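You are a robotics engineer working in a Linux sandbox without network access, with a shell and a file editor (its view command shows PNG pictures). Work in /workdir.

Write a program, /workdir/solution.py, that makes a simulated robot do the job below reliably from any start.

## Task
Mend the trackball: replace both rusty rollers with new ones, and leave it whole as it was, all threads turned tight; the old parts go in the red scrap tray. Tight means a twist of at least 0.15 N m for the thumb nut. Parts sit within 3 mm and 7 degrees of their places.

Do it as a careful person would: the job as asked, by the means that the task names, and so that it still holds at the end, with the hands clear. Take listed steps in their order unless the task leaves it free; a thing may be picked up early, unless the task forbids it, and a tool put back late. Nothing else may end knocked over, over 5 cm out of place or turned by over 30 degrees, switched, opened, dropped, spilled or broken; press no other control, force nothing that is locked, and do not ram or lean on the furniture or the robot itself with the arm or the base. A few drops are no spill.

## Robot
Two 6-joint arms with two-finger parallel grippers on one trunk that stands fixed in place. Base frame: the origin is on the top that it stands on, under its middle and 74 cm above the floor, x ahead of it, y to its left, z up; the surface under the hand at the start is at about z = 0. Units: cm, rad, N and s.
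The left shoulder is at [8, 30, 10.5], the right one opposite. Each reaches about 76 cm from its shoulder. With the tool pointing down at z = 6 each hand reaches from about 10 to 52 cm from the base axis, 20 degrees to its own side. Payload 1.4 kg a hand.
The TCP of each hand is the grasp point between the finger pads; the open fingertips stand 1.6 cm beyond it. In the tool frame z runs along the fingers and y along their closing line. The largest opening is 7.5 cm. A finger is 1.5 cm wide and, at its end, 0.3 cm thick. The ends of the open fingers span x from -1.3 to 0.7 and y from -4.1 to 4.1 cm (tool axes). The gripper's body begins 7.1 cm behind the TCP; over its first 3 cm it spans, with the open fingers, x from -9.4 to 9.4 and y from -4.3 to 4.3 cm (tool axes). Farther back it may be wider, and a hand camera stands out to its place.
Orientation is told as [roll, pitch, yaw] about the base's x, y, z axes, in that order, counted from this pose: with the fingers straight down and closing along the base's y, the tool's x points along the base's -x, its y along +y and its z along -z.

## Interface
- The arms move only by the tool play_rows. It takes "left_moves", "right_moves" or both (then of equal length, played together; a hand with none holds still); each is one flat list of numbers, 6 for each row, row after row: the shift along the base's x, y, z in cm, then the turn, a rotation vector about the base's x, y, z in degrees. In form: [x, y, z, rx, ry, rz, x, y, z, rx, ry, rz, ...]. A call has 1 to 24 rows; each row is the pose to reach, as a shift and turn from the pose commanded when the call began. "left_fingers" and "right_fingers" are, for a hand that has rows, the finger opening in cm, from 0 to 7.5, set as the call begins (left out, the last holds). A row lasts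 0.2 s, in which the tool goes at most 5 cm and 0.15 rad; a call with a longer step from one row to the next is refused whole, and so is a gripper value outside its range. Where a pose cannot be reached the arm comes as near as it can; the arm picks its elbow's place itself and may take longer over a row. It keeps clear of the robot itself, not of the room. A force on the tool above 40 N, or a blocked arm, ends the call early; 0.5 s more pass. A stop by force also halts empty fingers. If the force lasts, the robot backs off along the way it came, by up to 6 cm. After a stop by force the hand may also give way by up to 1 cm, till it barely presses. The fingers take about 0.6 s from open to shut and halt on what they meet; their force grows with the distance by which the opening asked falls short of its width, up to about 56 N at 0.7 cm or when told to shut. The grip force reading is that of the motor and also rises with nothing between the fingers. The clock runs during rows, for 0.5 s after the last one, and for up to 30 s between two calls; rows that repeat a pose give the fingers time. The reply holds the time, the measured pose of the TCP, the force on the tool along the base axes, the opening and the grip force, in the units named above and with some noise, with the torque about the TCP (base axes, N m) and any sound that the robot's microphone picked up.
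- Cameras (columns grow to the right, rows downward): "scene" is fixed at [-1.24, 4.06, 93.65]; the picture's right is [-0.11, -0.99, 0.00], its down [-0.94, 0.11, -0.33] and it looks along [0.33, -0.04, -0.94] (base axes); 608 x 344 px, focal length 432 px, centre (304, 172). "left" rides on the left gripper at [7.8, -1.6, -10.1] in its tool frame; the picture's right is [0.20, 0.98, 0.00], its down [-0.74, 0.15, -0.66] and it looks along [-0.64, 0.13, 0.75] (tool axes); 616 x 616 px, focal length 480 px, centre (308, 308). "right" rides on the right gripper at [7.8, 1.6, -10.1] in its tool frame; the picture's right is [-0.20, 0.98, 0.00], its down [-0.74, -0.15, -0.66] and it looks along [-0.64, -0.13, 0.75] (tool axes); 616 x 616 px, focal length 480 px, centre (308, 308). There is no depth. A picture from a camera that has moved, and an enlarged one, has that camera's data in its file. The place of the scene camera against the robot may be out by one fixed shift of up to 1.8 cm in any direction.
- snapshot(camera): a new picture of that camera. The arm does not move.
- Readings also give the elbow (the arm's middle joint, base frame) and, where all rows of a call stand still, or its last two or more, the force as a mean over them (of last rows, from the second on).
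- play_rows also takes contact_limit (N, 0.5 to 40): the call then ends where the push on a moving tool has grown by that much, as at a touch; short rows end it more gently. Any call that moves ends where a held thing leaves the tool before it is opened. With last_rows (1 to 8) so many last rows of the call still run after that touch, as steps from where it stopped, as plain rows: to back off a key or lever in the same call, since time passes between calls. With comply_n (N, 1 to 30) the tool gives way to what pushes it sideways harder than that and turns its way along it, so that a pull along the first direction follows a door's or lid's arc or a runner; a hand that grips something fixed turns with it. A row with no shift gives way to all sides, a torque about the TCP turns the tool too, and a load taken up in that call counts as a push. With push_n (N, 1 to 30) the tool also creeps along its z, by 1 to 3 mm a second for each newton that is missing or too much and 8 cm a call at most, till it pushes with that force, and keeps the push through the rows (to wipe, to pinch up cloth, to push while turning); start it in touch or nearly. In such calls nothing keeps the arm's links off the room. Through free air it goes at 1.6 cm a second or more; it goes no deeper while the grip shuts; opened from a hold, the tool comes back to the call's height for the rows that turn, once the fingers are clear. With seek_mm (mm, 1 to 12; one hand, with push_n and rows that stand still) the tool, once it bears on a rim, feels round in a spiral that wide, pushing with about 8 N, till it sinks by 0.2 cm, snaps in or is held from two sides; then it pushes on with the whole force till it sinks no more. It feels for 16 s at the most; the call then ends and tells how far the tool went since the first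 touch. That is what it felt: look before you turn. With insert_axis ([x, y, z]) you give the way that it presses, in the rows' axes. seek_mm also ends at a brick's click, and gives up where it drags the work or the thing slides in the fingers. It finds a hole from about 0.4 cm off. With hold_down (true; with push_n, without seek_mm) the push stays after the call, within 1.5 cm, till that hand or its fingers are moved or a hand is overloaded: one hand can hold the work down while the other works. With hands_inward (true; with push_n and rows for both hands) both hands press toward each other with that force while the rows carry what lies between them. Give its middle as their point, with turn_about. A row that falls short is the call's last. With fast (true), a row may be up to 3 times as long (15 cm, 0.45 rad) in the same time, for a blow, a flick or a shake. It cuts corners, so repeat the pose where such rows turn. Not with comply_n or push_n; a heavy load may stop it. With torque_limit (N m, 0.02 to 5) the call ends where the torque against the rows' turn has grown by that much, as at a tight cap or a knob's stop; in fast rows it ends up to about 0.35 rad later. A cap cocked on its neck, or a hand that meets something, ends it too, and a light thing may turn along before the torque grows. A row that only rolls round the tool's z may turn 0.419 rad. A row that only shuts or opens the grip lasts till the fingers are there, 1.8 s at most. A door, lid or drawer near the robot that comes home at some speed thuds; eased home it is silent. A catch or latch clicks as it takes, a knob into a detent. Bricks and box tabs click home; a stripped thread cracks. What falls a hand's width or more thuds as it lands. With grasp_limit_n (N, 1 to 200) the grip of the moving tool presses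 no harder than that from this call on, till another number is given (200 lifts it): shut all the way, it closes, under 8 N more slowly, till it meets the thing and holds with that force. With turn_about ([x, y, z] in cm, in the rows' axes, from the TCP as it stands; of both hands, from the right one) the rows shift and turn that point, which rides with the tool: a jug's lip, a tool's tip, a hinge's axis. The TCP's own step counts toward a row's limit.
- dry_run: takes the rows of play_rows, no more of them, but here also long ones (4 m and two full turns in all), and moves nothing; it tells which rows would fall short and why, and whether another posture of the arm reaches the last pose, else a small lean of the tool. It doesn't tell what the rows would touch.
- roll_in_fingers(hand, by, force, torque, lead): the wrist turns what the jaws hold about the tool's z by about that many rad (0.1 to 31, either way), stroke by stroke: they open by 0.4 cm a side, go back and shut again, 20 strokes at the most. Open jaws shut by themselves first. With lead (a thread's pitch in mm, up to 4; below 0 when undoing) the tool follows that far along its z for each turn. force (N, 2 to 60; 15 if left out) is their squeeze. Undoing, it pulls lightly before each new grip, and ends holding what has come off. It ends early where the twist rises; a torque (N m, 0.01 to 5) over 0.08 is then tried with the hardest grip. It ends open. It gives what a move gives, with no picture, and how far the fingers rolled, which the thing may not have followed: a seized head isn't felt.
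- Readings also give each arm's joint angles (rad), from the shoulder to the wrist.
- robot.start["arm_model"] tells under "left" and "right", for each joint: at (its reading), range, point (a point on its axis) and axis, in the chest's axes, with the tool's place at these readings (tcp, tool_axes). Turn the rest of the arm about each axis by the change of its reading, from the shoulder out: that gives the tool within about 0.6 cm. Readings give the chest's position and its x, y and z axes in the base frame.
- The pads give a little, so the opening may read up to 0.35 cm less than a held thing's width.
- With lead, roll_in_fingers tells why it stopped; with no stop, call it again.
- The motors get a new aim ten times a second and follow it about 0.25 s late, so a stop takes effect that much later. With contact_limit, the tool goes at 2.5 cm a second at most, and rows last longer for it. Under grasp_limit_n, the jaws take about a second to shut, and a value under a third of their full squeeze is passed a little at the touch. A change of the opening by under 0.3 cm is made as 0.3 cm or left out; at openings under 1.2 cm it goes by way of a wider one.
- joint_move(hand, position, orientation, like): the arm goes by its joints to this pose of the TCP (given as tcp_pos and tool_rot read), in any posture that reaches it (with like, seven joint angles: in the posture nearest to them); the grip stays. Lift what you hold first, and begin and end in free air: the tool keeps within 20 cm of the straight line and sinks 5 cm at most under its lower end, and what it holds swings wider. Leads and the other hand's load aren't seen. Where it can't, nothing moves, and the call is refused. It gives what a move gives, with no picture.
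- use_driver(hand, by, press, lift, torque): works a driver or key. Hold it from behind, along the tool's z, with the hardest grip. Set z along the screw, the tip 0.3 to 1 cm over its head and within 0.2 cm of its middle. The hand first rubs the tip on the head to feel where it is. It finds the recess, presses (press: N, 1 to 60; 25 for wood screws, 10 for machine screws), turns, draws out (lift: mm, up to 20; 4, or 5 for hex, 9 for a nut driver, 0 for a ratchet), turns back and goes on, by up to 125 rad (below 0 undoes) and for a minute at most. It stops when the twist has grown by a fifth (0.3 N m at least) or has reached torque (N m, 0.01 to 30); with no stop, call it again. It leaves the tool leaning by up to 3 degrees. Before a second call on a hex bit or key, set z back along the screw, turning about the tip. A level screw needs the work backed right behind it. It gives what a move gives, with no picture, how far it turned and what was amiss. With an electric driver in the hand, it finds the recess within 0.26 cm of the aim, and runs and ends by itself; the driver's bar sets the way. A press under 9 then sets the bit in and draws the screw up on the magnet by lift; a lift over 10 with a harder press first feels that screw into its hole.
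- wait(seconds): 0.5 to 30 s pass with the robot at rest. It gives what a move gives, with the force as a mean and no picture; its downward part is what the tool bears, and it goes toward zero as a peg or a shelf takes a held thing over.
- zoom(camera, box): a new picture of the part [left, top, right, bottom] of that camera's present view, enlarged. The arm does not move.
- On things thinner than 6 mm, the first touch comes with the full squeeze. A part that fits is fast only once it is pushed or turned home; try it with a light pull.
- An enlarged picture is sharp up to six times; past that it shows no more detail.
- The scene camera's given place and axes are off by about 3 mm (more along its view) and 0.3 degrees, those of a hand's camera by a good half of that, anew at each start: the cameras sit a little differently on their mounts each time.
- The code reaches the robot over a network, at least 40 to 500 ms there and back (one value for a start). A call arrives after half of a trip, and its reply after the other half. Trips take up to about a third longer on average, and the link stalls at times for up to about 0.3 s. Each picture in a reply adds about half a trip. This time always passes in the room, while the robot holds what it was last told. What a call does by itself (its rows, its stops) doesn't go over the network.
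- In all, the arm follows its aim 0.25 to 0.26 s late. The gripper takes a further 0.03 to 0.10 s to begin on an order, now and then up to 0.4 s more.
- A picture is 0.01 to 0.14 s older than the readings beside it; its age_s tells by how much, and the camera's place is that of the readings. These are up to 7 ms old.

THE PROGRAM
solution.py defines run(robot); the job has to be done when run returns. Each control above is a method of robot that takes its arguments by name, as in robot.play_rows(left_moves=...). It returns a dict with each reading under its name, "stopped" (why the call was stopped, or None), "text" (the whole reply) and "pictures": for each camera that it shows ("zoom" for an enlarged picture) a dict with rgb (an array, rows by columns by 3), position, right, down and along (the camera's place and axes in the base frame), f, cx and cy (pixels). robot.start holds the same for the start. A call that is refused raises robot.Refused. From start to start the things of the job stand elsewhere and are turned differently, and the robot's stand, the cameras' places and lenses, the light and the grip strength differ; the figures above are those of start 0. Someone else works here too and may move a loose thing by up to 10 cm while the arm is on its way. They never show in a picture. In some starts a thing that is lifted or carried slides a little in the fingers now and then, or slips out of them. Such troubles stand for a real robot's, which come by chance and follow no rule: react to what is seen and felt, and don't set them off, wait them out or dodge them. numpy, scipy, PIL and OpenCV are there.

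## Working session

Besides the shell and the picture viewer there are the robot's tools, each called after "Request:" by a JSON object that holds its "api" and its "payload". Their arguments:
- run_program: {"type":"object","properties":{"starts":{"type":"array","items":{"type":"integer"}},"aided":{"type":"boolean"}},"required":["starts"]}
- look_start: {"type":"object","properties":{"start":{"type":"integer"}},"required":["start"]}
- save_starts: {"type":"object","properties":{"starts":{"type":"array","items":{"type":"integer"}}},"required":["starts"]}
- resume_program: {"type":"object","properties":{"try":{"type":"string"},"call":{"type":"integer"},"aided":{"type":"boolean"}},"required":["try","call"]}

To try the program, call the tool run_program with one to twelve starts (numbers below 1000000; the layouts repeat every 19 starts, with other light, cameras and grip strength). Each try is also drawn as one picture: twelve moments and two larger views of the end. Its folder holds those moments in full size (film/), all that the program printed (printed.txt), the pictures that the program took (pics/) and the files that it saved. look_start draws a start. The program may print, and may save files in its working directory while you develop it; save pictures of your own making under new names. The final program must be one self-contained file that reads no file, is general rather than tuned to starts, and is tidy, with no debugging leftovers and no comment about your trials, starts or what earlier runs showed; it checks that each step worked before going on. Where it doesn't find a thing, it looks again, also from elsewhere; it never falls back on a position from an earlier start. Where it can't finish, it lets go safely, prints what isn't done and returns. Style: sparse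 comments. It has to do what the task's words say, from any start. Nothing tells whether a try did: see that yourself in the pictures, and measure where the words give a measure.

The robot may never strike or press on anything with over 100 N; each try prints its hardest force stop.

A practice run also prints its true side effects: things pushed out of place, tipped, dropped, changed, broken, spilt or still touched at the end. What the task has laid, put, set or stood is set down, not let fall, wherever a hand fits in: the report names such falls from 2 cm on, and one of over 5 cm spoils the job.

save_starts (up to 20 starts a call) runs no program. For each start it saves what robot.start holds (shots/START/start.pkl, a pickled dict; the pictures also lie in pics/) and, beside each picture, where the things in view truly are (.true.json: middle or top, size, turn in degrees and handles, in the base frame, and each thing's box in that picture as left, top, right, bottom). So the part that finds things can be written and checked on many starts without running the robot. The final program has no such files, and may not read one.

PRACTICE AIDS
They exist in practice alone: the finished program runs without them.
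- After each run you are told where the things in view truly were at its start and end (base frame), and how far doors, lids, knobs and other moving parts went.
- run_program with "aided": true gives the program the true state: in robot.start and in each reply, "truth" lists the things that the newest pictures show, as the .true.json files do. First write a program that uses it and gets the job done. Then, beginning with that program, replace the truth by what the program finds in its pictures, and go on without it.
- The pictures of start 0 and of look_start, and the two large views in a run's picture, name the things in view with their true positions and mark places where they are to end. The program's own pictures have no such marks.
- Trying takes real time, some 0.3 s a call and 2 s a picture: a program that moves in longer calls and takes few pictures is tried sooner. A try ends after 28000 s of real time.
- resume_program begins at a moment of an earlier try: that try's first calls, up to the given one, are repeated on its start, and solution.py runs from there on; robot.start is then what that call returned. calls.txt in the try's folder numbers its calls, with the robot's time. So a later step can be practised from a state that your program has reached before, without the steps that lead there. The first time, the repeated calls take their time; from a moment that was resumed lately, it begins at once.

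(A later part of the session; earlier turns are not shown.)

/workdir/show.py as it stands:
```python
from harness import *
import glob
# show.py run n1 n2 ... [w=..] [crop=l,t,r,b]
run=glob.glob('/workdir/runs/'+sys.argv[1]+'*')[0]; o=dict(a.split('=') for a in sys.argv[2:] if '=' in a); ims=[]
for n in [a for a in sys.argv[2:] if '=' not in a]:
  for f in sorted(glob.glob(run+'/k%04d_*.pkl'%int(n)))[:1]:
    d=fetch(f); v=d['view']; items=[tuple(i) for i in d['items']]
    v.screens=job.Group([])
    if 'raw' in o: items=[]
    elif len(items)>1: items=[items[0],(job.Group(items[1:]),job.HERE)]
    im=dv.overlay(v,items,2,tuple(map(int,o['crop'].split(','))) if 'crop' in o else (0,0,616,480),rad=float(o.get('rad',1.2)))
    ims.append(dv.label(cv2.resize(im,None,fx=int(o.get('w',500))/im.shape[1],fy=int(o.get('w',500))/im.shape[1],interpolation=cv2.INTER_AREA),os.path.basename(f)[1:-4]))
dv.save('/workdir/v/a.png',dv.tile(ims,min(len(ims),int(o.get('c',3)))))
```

```bash
cd /workdir && grep -v "settle\|travel" runs/020_start3/trace.txt | cut -c1-175 | sed 's/ case .*//' | awk 'NR>4'; grep loosen runs/020_start3/trace.txt; grep twist_home runs/020_start3/trace.txt | cut -c1-330
```

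```text
#439   locate thumb nut 0.58/0.98 [-0.01 0.01 -0.00 0.7 0.6 -0.0] (-4.06 12.00 1.39 y0) 
#443    grip (0, 30) (-4.09 12.00 3.17 y-30 l0) F[2.5, -1.4, 0.5] T[-0.01, 0.03, -0.03] w2.35 g25
#446   load thumb nut 0.44/0.57 [0.02 -0.02 0.05 -0.2 0.3 0.0] (-4.01 12.05 3.99 y-30) w2.33
#448   load thumb nut 0.47/0.58 [-0.01 -0.00 0.02 0.0 0.9 -0.0] (-4.88 5.15 9.64 y68) w2.33
#454   load thumb nut 0.46/0.58 [-0.01 -0.01 0.02 -0.1 0.4 0.0] (-5.02 4.95 7.56 y67) w2.33
#458   load thumb nut 0.53/0.58 [0.00 -0.00 0.00 0.0 0.1 -0.0] (-5.00 5.03 7.15 y68) w2.33
#462    wind -3.79 [-0.04 -0.08 0.20 -0.6 -0.3 0.4] F[4.7, -4.2, 2.0] T[-0.04, 0.11, 0.11] w2.33 g29
#463    stud [-0.06 -0.14  1.77] (-4.89 4.88 8.62 y-150 l2) F[4.7, -4.2, 2.0] T[-0.04, 0.11, 0.11] w2.33 g29
#467    stud [-0.05 -0.13  1.82] (-4.93 5.03 8.63 y-150 l2) F[-1.5, 2.9, -8.1] T[0.07, 0.02, 0.05] w2.30 g29
#469    grip (3.7,) (-5.00 5.01 8.57 y-150 l2) F[0.5, 1.2, -1.0] T[-0.02, -0.04, -0.01] w3.73 g0
#471   gauge 0.500 -> 0.544
#475   gauge 0.544 -> 0.436
#477    wind -3.78 [-0.03 -0.09 -0.08 -0.9 0.4 0.5] F[5.0, -5.7, 1.9] T[0.05, 0.26, 0.05] w2.20 g26
#479   gauge 0.376 -> 0.361
#481    wind -3.79 [0.18 0.00 0.11 -0.3 -0.5 0.3] F[1.0, -1.5, 0.3] T[-0.08, -0.01, 0.07] w2.20 g22
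#483   gauge 0.301 -> 0.311
#486    wind -3.79 [0.07 -0.02 0.05 -0.6 0.1 0.5] F[2.6, -3.8, 1.9] T[-0.19, 0.01, 0.06] w2.25 g27
#488   gauge 0.251 -> 0.249
#490    grip (0,) (-5.05 4.93 8.28 y67 l0) F[-0.5, 1.1, 0.9] T[0.02, 0.05, 0.01] w2.30 g59
#493    wind -3.49 [0.04 -0.05 0.02 -0.5 -0.1 0.1] F[0.5, -1.6, 0.2] T[0.01, -0.03, 0.08] w2.27 g60
#495   gauge 0.193 -> 0.199
#498    grip (0,) (-5.03 4.92 8.31 y67 l1) F[-0.5, 0.7, -0.6] T[-0.1, -0.01, 0.0] w2.23 g60
#501    wind -3.50 [-0.05 -0.17 0.10 -0.6 0.0 -0.1] F[3.5, -4.5, 2.2] T[0.27, 0.19, 0.08] w2.15 g60
#503   gauge 0.143 -> 0.148
#505    grip (0,) (-5.00 4.98 8.19 y67 l0) F[-0.8, -0.3, -0.4] T[-0.04, -0.1, -0.03] w2.30 g60
#508    wind -3.50 [-0.02 -0.14 0.03 -0.9 0.4 -0.1] F[5.2, -4.5, 1.4] T[0.14, 0.31, 0.06] w2.30 g61
#510   gauge 0.092 -> 0.079
#513    grip (0,) (-5.02 4.94 8.08 y67 l0) F[-1.0, 0.4, 0.6] T[-0.04, -0.05, 0.03] w2.20 g60
#516    wind -3.49 [0.01 -0.11 -0.02 -0.6 0.1 0.5] F[3.9, -3.3, 0.0] T[-0.11, 0.06, 0.08] w2.15 g60
#518   gauge 0.023 -> 0.024
#520    grip (0,) (-5.04 4.91 8.16 y67 l0) F[-0.5, 0.0, -0.3] T[-0.09, -0.06, 0.01] w2.30 g60
#523    wind -3.49 [-0.02 -0.12 0.13 -0.8 0.2 0.4] F[3.6, -2.6, 2.7] T[-0.09, 0.07, 0.03] w2.30 g60
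#525   gauge -0.032 -> -0.024
#526    grip (0,) (-4.99 4.97 8.13 y67 l0) F[-2.0, 1.2, 0.5] T[-0.08, -0.01, 0.01] w2.23 g60
#528 !! play_rows stopped in row 13 (left hand): the torque grew by the amount asked; the commanded pose is now the measured one stopped in row 13 (left hand): the torque grew
#528    wind -2.11 [0.04 -0.19 0.08 -0.7 0.3 79.5] F[-0.7, 1.2, 0.5] T[0.01, 0.13, -0.07] w2.17 g60
#537    twist_home True [0.13, 0.2, 0.34, 0.35, 0.32, 0.38, 0.32, 0.37, 0.37] (-4.85 4.95 8.05 y-59 l1) F[-1.9, -0.6, 0.5] T[0.12, -0.17, 0.37] w2.17 g60
#538    grip (0,) (-4.93 4.87 8.06 y-59 l1) F[-2.0, 1.1, 0.4] T[0.12, -0.2, 0.0] w2.17 g60
#539    grip (3.7,) (-4.92 4.83 8.08 y-60 l1) F[-0.9, 1.2, -0.6] T[-0.03, -0.03, -0.02] w3.67 g0
#541   gauge -0.058 -> 0.079
#541 CHECKPOINT 13 t=777
#541 STEP 13 turning the nuts on tight
#544   locate thumb nut 0.63/1.00 [0.11 -0.11 0.07 -0.7 1.7 0.0] (0.11 -12.08 1.41 y-0) 
#548   locate thumb nut 0.61/0.97 [0.01 -0.00 -0.03 -0.6 1.2 0.0] (0.13 -12.08 1.39 y-0) 
#551   locate thumb nut 0.59/0.83 [0.05 -0.02 -0.01 0.1 1.1 -0.0] (0.18 -12.11 1.39 y-0) 
#557    grip (0, 30) (0.13 -12.13 3.15 y30 l9) F[-2.6, -2.0, -0.1] T[0.02, -0.02, 0.01] w2.35 g28
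#560   load thumb nut 0.48/0.59 [-0.01 0.02 0.02 0.1 0.6 -0.0] (0.20 -12.04 3.86 y30) w2.33
#562   load thumb nut 0.59/0.59 [-0.02 0.01 0.02 0.1 0.9 -0.0] (6.51 -3.74 9.56 y124) w2.33
#569   load thumb nut 0.58/0.58 [-0.01 0.01 0.01 0.0 0.3 -0.0] (4.83 -4.86 7.49 y124) w2.33
#576   load thumb nut 0.60/0.59 [-0.00 0.00 0.00 -0.0 0.0 0.0] (4.86 -4.95 6.94 y124) w2.33
#584    wind -3.00 [0.26 -0.09 0.19 -0.1 -0.5 0.3] F[-1.0, -0.2, 0.8] T[-0.09, 0.11, 0.08] w2.33 g28
#585    stud [ 0.26 -0.01  1.78] (5.07 -5.01 8.56 y-47 l11) F[-1.0, -0.2, 0.8] T[-0.09, 0.11, 0.08] w2.33 g28
#589    stud [ 0.27 -0.01  1.79] (5.03 -5.07 8.63 y-48 l11) F[-6.1, -5.7, -6.2] T[0.17, -0.16, 0.04] w2.30 g27
#591    grip (3.7,) (5.04 -4.92 8.59 y-47 l11) F[0.5, -0.9, -0.2] T[-0.03, 0.04, 0.01] w3.70 g0
#593   gauge 0.512 -> 0.553
#597   gauge 0.553 -> 0.414
#598    wind -2.98 [0.25 -0.18 -0.07 -0.6 -0.4 0.7] F[2.9, 2.0, 1.4] T[-0.01, 0.04, 0.07] w2.33 g34
#600   gauge 0.366 -> 0.366
#601    wind -2.99 [0.22 -0.14 -0.12 -0.4 -0.2 0.1] F[11.9, 8.4, 2.3] T[-0.08, 0.19, 0.1] w2.30 g34
#603   gauge 0.318 -> 0.307
#604    wind -2.99 [0.23 -0.18 -0.19 -0.7 -0.3 0.4] F[5.6, 3.3, 2.0] T[0.16, -0.04, 0.09] w2.20 g22
#606   gauge 0.259 -> 0.265
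#610    grip (0,) (5.12 -4.96 8.19 y124 l9) F[3.5, 1.1, 1.2] T[-0.08, 0.22, -0.02] w2.15 g60
#612    wind -2.70 [0.38 -0.26 -0.13 -0.5 -0.8 0.4] F[6.7, 4.3, 2.5] T[-0.13, 0.15, 0.07] w2.15 g60
#614   gauge 0.222 -> 0.221
#615    grip (0,) (5.13 -5.03 8.11 y124 l9) F[-2.1, -2.4, 0.7] T[0.1, -0.07, 0.02] w2.30 g60
#617    wind -2.70 [0.26 -0.27 -0.17 -0.4 -0.1 0.4] F[-3.7, -2.9, -4.1] T[0.08, -0.04, 0.09] w2.30 g60
#619   gauge 0.178 -> 0.178
#620    grip (0,) (5.13 -5.02 8.08 y124 l8) F[-2.3, -2.8, -1.0] T[0.05, 0.1, 0.04] w2.23 g60
#621 !! play_rows stopped in row 3 (right hand): the torque grew by the amount asked; the commanded pose is now the measured one stopped in row 3 (right hand): the torque grew
#621    wind -0.08 [0.23 -0.07 -0.13 -0.7 0.2 149.6] F[2.2, 1.9, 1.9] T[-0.02, -0.02, -0.05] w2.23 g60
#628    twist_home False [0.08, 0.11, 0.08, 0.07, 0.08, 0.11, 0.08] (5.13 -5.05 8.09 y112 l9) F[2.9, 1.7, 0.2] T[-0.07, 0.37, 0.08] w2.20 g60
#630   gauge 0.176 -> 0.169
#632    grip (0,) (5.02 -4.80 8.07 y125 l9) F[-0.9, -0.6, -0.2] T[-0.06, -0.05, -0.04] w2.17 g60
#634    wind -2.70 [0.43 -0.22 -0.11 -0.8 -1.1 0.8] F[2.4, -0.4, 0.7] T[0.06, 0.03, 0.1] w2.15 g60
#636   gauge 0.126 -> 0.142
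#640    grip (0,) (5.08 -4.91 8.22 y125 l8) F[-3.9, -4.1, 0.2] T[-0.01, 0.14, -0.02] w2.30 g60
#642    wind -2.70 [0.31 -0.24 -0.01 -0.8 -1.0 0.9] F[-2.7, -2.2, -3.1] T[-0.19, 0.03, 0.08] w2.30 g60
#644   gauge 0.099 -> 0.079
#646    grip (0,) (4.97 -4.83 8.08 y125 l9) F[1.9, 0.6, 2.1] T[-0.02, 0.03, -0.04] w2.17 g60
#648    wind -2.69 [0.47 -0.26 -0.00 -0.8 -1.4 1.0] F[4.8, 4.7, 1.9] T[0.09, 0.02, 0.12] w2.15 g60
#650   gauge 0.037 -> 0.070
#654    grip (0,) (5.13 -4.98 8.14 y125 l9) F[2.7, 1.5, 1.2] T[-0.17, 0.14, -0.07] w2.30 g60
#656    wind -2.69 [0.36 -0.23 -0.02 -0.4 -0.9 1.2] F[6.5, 4.2, 2.9] T[-0.07, 0.03, 0.09] w2.30 g60
#658   gauge 0.027 -> -0.009
#662    grip (0,) (4.88 -4.72 8.09 y125 l9) F[-3.3, -2.1, 1.5] T[-0.05, 0.04, -0.02] w2.15 g60
#664    wind -2.71 [0.60 -0.41 0.05 -0.7 -1.5 0.6] F[-3.0, -2.8, -1.7] T[-0.24, 0.15, 0.05] w2.15 g60
#666   gauge -0.052 -> -0.054
#670    grip (0,) (5.01 -4.85 8.07 y125 l9) F[2.0, 1.3, 2.5] T[0.01, -0.1, -0.05] w2.30 g60
#672    wind -2.69 [0.45 -0.32 0.11 -0.4 -1.2 1.1] F[0.4, 0.5, -0.3] T[-0.1, -0.07, 0.12] w2.30 g60
#674   gauge -0.097 -> -0.097
#678    grip (0,) (5.07 -4.91 8.08 y125 l9) F[3.6, 1.8, 1.3] T[-0.05, 0.15, -0.03] w2.25 g60
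#679 !! play_rows stopped in row 22 (right hand): the torque grew by the amount asked; the commanded pose is now the measured one stopped in row 22 (right hand): the torque gr
#679    wind -1.24 [0.36 -0.03 0.13 -0.6 -0.4 84.7] F[-1.1, -0.6, 0.4] T[-0.02, 0.01, -0.04] w2.25 g60
#698    twist_home True [0.08, 0.21, 0.24, 0.24, 0.27, 0.23, 0.26, 0.26, 0.21, 0.3, 0.29, 0.32, 0.28, 0.3, 0.24, 0.33, 0.26, 0.49, 0.43] (5.17 -4.85 8.07 y37 l9) F[0.2, -4.0, 
#699    grip (0,) (5.25 -4.93 8.07 y37 l9) F[3.1, 2.7, 2.1] T[-0.04, 0.07, 0.03] w2.23 g60
#700    grip (3.7,) (5.43 -5.13 8.08 y37 l9) F[0.8, 0.4, 0.7] T[-0.05, -0.04, -0.02] w3.73 g0
#702   gauge -0.117 -> 0.024
#702 CHECKPOINT 14 t=1068
#704   gauge 0.024 -> -0.008
#711    grip (0,) (4.96 -5.12 8.05 y39 l6) F[5.3, 3.4, 3.0] T[-0.12, 0.08, 0.02] w2.23 g60
#756 loosen [-0.04, -0.01, -0.07, -0.08, -0.25, -0.24, -0.31, -0.47, -0.31, -0.25, -0.21, -0.2, -0.25, -0.21, -0.24, -0.2, -0.24, -0.22, -0.16, -0.18, -0.23, -0.19, -0.2, -0.1
#757    grip (3.7,) (5.82 -5.49 8.05 y90 l5) F[5.7, 4.4, 3.6] T[-0.02, 0.12, 0.01] w3.65 g0
#761   gauge 0.079 -> 0.085
#766    grip (0,) (-4.87 4.91 8.19 y-42 l0) F[0.9, -0.4, -0.4] T[-0.01, -0.02, -0.04] w2.30 g60
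#811 loosen [-0.14, -0.15, -0.28, -0.34, -0.25, -0.33, -0.25, -0.27, -0.26, -0.21, -0.18, -0.24, -0.2, -0.21, -0.2, -0.18, -0.15, -0.17, -0.15, -0.13, -0.17, -0.11, -0.13, -0.
#812    grip (3.7,) (-5.39 4.23 8.18 y8 l6) F[-2.5, 3.1, -0.9] T[0.03, -0.02, 0.02] w3.73 g0
#756 loosen [-0.04, -0.01, -0.07, -0.08, -0.25, -0.24, -0.31, -0.47, -0.31, -0.25, -0.21, -0.2, -0.25, -0.21, -0.24, -0.2, -0.24, -0.22, -0.16, -0.18, -0.23, -0.19, -0.2, -0.19, -0.15, -0.2, -0.18, -0.14, -0.2, -0.17, -0.17, -0.17, -0.17, -0.16, -0.17, -0.18, -0.15, -0.14, -0.12, -0.12, -0.14, -0.19, -0.11, -0.13, -0.14]
#811 loosen [-0.14, -0.15, -0.28, -0.34, -0.25, -0.33, -0.25, -0.27, -0.26, -0.21, -0.18, -0.24, -0.2, -0.21, -0.2, -0.18, -0.15, -0.17, -0.15, -0.13, -0.17, -0.11, -0.13, -0.12, -0.14, -0.12, -0.11, -0.1, -0.07, -0.14, -0.14, -0.08, -0.11, -0.11, -0.07, -0.12, -0.15, -0.1, -0.11, -0.11, -0.08, -0.14, -0.1, -0.1, -0.1]
#537    twist_home True [0.13, 0.2, 0.34, 0.35, 0.32, 0.38, 0.32, 0.37, 0.37] (-4.85 4.95 8.05 y-59 l1) F[-1.9, -0.6, 0.5] T[0.12, -0.17, 0.37] w2.17 g60
#628    twist_home False [0.08, 0.11, 0.08, 0.07, 0.08, 0.11, 0.08] (5.13 -5.05 8.09 y112 l9) F[2.9, 1.7, 0.2] T[-0.07, 0.37, 0.08] w2.20 g60
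#698    twist_home True [0.08, 0.21, 0.24, 0.24, 0.27, 0.23, 0.26, 0.26, 0.21, 0.3, 0.29, 0.32, 0.28, 0.3, 0.24, 0.33, 0.26, 0.49, 0.43] (5.17 -4.85 8.07 y37 l9) F[0.2, -4.0, 0.3] T[0.21, 0.02, 0.43] w2.23 g60
```

```bash
cd /workdir && awk '/^#59[0-9]|^#6[0-9][0-9]/' runs/020_start3/trace.txt | cut -c1-175 | head -64; python show.py 020_start3 597 636 666 w=420 crop=150,130,450,400
```

```text
#591    grip (3.7,) (5.04 -4.92 8.59 y-47 l11) F[0.5, -0.9, -0.2] T[-0.03, 0.04, 0.01] w3.70 g0
#592   travel right (4.98 -5.12 10.82 y38 l9) 5.6s
#593   gauge 0.512 -> 0.553 case 0.67/229[0.06 -0.03 -0.04 -0.0 -0.0 -0.2] ar 0.75/132[-0.00 0.01 0.02 -0.1 -0.1 0.1]
#594    settle z9.80 [0.05 0.05 0.17] -> [0.05 0.05 0.17 0.2 -0.0 -0.2] n0 F[8.9, 7.0, 3.7] T[-0.07, 0.05, -0.04] w3.70 g0
#595    settle z8.60 [-0.02 0.16 0.08] -> [-0.02 0.16 0.08 0.3 -0.2 0.2] n0 F[5.3, 4.7, 2.4] T[-0.07, 0.04, 0.0] w3.70 g0
#597   gauge 0.553 -> 0.414 case 0.58/373[0.02 -0.09 -0.04 -0.1 0.1 -0.3] ar 0.64/172[0.01 -0.01 0.01 0.0 -0.0 -0.1]
#597    settle z8.46 [-0.05 0.05 0.02] -> [-0.05 0.05 0.02 -0.0 0.1 0.4] n0 F[7.6, 5.1, 1.5] T[0.03, -0.06, -0.04] w3.70 g0
#598    wind -2.98 [0.25 -0.18 -0.07 -0.6 -0.4 0.7] F[2.9, 2.0, 1.4] T[-0.01, 0.04, 0.07] w2.33 g34
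#600   gauge 0.366 -> 0.366 case 0.59/367[0.07 -0.09 -0.04 -0.1 -0.0 -0.3] ar 0.63/165[0.00 -0.01 0.01 -0.0 -0.0 -0.0]
#600    settle z8.42 [-0.05 0.05 0.07] -> [-0.05 0.05 0.07 0.1 -0.2 0.4] n0 F[9.8, 7.4, 3.1] T[-0.02, -0.01, -0.04] w3.73 g0
#601    wind -2.99 [0.22 -0.14 -0.12 -0.4 -0.2 0.1] F[11.9, 8.4, 2.3] T[-0.08, 0.19, 0.1] w2.30 g34
#603   gauge 0.318 -> 0.307 case 0.59/338[0.04 -0.05 0.01 -0.0 -0.0 -0.1] ar 0.64/166[0.00 -0.01 0.01 -0.0 -0.0 -0.0]
#603    settle z8.36 [-0.02 0.04 0.15] -> [-0.02 0.04 0.15 0.3 0.0 0.0] n0 F[0.8, 1.0, 0.9] T[-0.01, -0.05, -0.05] w3.70 g0
#604    wind -2.99 [0.23 -0.18 -0.19 -0.7 -0.3 0.4] F[5.6, 3.3, 2.0] T[0.16, -0.04, 0.09] w2.20 g22
#606   gauge 0.259 -> 0.265 case 0.57/372[0.01 -0.01 -0.01 -0.0 -0.0 -0.1] ar 0.64/166[0.00 -0.00 -0.00 -0.0 0.0 -0.0]
#609    settle z8.32 [-0.00 -0.09 0.13] -> [0.05 0.07 0.11 0.1 -0.3 0.0] n3 F[-2.9, -2.4, -2.7] T[0.07, 0.02, 0.03] w3.70 g0
#610    grip (0,) (5.12 -4.96 8.19 y124 l9) F[3.5, 1.1, 1.2] T[-0.08, 0.22, -0.02] w2.15 g60
#612    wind -2.70 [0.38 -0.26 -0.13 -0.5 -0.8 0.4] F[6.7, 4.3, 2.5] T[-0.13, 0.15, 0.07] w2.15 g60
#614   gauge 0.222 -> 0.221 case 0.59/366[0.02 -0.06 -0.02 -0.1 0.0 -0.1] ar 0.64/161[0.00 -0.01 0.01 -0.0 -0.0 -0.0]
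#614    settle z8.27 [-0.00 -0.00 0.13] -> [-0.00 -0.00 0.13 0.4 -0.1 -0.0] n0 F[9.9, 6.6, 2.8] T[-0.01, -0.06, -0.07] w3.75 g0
#615    grip (0,) (5.13 -5.03 8.11 y124 l9) F[-2.1, -2.4, 0.7] T[0.1, -0.07, 0.02] w2.30 g60
#617    wind -2.70 [0.26 -0.27 -0.17 -0.4 -0.1 0.4] F[-3.7, -2.9, -4.1] T[0.08, -0.04, 0.09] w2.30 g60
#619   gauge 0.178 -> 0.178 case 0.58/350[0.03 -0.01 0.00 0.0 -0.0 -0.1] ar 0.64/159[0.00 -0.01 0.01 -0.0 -0.0 -0.0]
#619    settle z8.23 [-0.06 -0.03 0.09] -> [-0.06 -0.03 0.09 0.4 0.2 0.4] n0 F[3.5, 2.1, 1.8] T[-0.02, -0.07, -0.04] w3.70 g0
#620    grip (0,) (5.13 -5.02 8.08 y124 l8) F[-2.3, -2.8, -1.0] T[0.05, 0.1, 0.04] w2.23 g60
#621 !! play_rows stopped in row 3 (right hand): the torque grew by the amount asked; the commanded pose is now the measured one stopped in row 3 (right hand): the torque grew
#621    wind -0.08 [0.23 -0.07 -0.13 -0.7 0.2 149.6] F[2.2, 1.9, 1.9] T[-0.02, -0.02, -0.05] w2.23 g60
#628    twist_home False [0.08, 0.11, 0.08, 0.07, 0.08, 0.11, 0.08] (5.13 -5.05 8.09 y112 l9) F[2.9, 1.7, 0.2] T[-0.07, 0.37, 0.08] w2.20 g60
#630   gauge 0.176 -> 0.169 case 0.57/378[-0.00 0.00 -0.02 -0.0 0.0 0.1] ar 0.66/165[-0.00 0.00 -0.01 0.0 0.0 0.0]
#631    settle z8.22 [0.19 -0.20 0.12] -> [-0.00 0.02 0.14 -0.2 -0.0 -0.4] n1 F[1.0, 1.3, 0.0] T[0.0, 0.02, -0.03] w3.70 g0
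#632    grip (0,) (5.02 -4.80 8.07 y125 l9) F[-0.9, -0.6, -0.2] T[-0.06, -0.05, -0.04] w2.17 g60
#634    wind -2.70 [0.43 -0.22 -0.11 -0.8 -1.1 0.8] F[2.4, -0.4, 0.7] T[0.06, 0.03, 0.1] w2.15 g60
#636   gauge 0.126 -> 0.142 case 0.58/339[-0.01 -0.01 0.02 -0.0 -0.0 -0.2] ar 0.64/170[0.00 -0.00 -0.00 0.0 0.0 -0.0]
#639    settle z8.19 [0.21 -0.41 0.06] -> [-0.06 -0.05 -0.03 0.4 0.5 -0.6] n3 F[0.3, -0.1, 0.2] T[0.01, 0.06, 0.0] w3.75 g0
#640    grip (0,) (5.08 -4.91 8.22 y125 l8) F[-3.9, -4.1, 0.2] T[-0.01, 0.14, -0.02] w2.30 g60
#642    wind -2.70 [0.31 -0.24 -0.01 -0.8 -1.0 0.9] F[-2.7, -2.2, -3.1] T[-0.19, 0.03, 0.08] w2.30 g60
#644   gauge 0.099 -> 0.079 case 0.57/376[-0.01 -0.03 -0.01 -0.0 0.0 -0.1] ar 0.66/163[0.00 -0.00 -0.00 0.0 0.0 -0.0]
#645    settle z8.13 [0.24 -0.16 0.04] -> [0.05 0.07 0.05 0.1 -0.2 -0.0] n1 F[2.7, 1.6, -0.1] T[-0.03, -0.04, -0.05] w3.70 g0
#646    grip (0,) (4.97 -4.83 8.08 y125 l9) F[1.9, 0.6, 2.1] T[-0.02, 0.03, -0.04] w2.17 g60
#648    wind -2.69 [0.47 -0.26 -0.00 -0.8 -1.4 1.0] F[4.8, 4.7, 1.9] T[0.09, 0.02, 0.12] w2.15 g60
#650   gauge 0.037 -> 0.070 case 0.58/339[0.02 0.02 0.04 0.0 -0.1 -0.1] ar 0.64/174[-0.00 0.00 -0.01 0.0 0.0 0.0]
#653    settle z8.12 [0.16 -0.42 -0.04] -> [0.07 0.17 -0.02 0.3 -0.2 0.1] n3 F[-0.1, 1.6, -0.8] T[0.08, 0.03, 0.05] w3.75 g0
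#654    grip (0,) (5.13 -4.98 8.14 y125 l9) F[2.7, 1.5, 1.2] T[-0.17, 0.14, -0.07] w2.30 g60
#656    wind -2.69 [0.36 -0.23 -0.02 -0.4 -0.9 1.2] F[6.5, 4.2, 2.9] T[-0.07, 0.03, 0.09] w2.30 g60
#658   gauge 0.027 -> -0.009 case 0.56/385[-0.08 0.09 0.00 0.1 0.0 0.1] ar 0.67/170[-0.00 0.00 -0.01 -0.0 0.1 0.0]
#661    settle z8.04 [0.29 -0.36 -0.06] -> [0.09 -0.12 -0.05 -0.1 0.1 -0.5] n3 F[-5.1, -2.3, -1.8] T[-0.02, -0.04, 0.02] w3.70 g0
#662    grip (0,) (4.88 -4.72 8.09 y125 l9) F[-3.3, -2.1, 1.5] T[-0.05, 0.04, -0.02] w2.15 g60
#664    wind -2.71 [0.60 -0.41 0.05 -0.7 -1.5 0.6] F[-3.0, -2.8, -1.7] T[-0.24, 0.15, 0.05] w2.15 g60
#666   gauge -0.052 -> -0.054 case 0.58/348[-0.08 0.06 0.01 0.0 0.0 0.1] ar 0.68/167[-0.00 0.00 -0.02 0.0 0.1 0.0]
#669    settle z8.00 [0.34 -0.23 -0.12] -> [-0.04 -0.08 -0.04 0.1 0.1 -0.5] n3 F[1.6, 2.0, 3.0] T[-0.09, -0.01, -0.03] w3.75 g0
#670    grip (0,) (5.01 -4.85 8.07 y125 l9) F[2.0, 1.3, 2.5] T[0.01, -0.1, -0.05] w2.30 g60
#672    wind -2.69 [0.45 -0.32 0.11 -0.4 -1.2 1.1] F[0.4, 0.5, -0.3] T[-0.1, -0.07, 0.12] w2.30 g60
#674   gauge -0.097 -> -0.097 case 0.58/343[-0.02 0.00 0.02 0.0 -0.0 -0.1] ar 0.65/169[-0.00 -0.00 -0.01 0.0 0.1 0.0]
#677    settle z7.95 [0.31 -0.22 -0.16] -> [0.05 -0.05 -0.13 0.4 0.2 -0.8] n3 F[0.6, 0.1, 1.0] T[0.02, 0.09, -0.05] w3.70 g0
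#678    grip (0,) (5.07 -4.91 8.08 y125 l9) F[3.6, 1.8, 1.3] T[-0.05, 0.15, -0.03] w2.25 g60
#679 !! play_rows stopped in row 22 (right hand): the torque grew by the amount asked; the commanded pose is now the measured one stopped in row 22 (right hand): the torque gr
#679    wind -1.24 [0.36 -0.03 0.13 -0.6 -0.4 84.7] F[-1.1, -0.6, 0.4] T[-0.02, 0.01, -0.04] w2.25 g60
#698    twist_home True [0.08, 0.21, 0.24, 0.24, 0.27, 0.23, 0.26, 0.26, 0.21, 0.3, 0.29, 0.32, 0.28, 0.3, 0.24, 0.33, 0.26, 0.49, 0.43] (5.17 -4.85 8.07 y37 l9) F[0.2, -4.0, 
#699    grip (0,) (5.25 -4.93 8.07 y37 l9) F[3.1, 2.7, 2.1] T[-0.04, 0.07, 0.03] w2.23 g60
```

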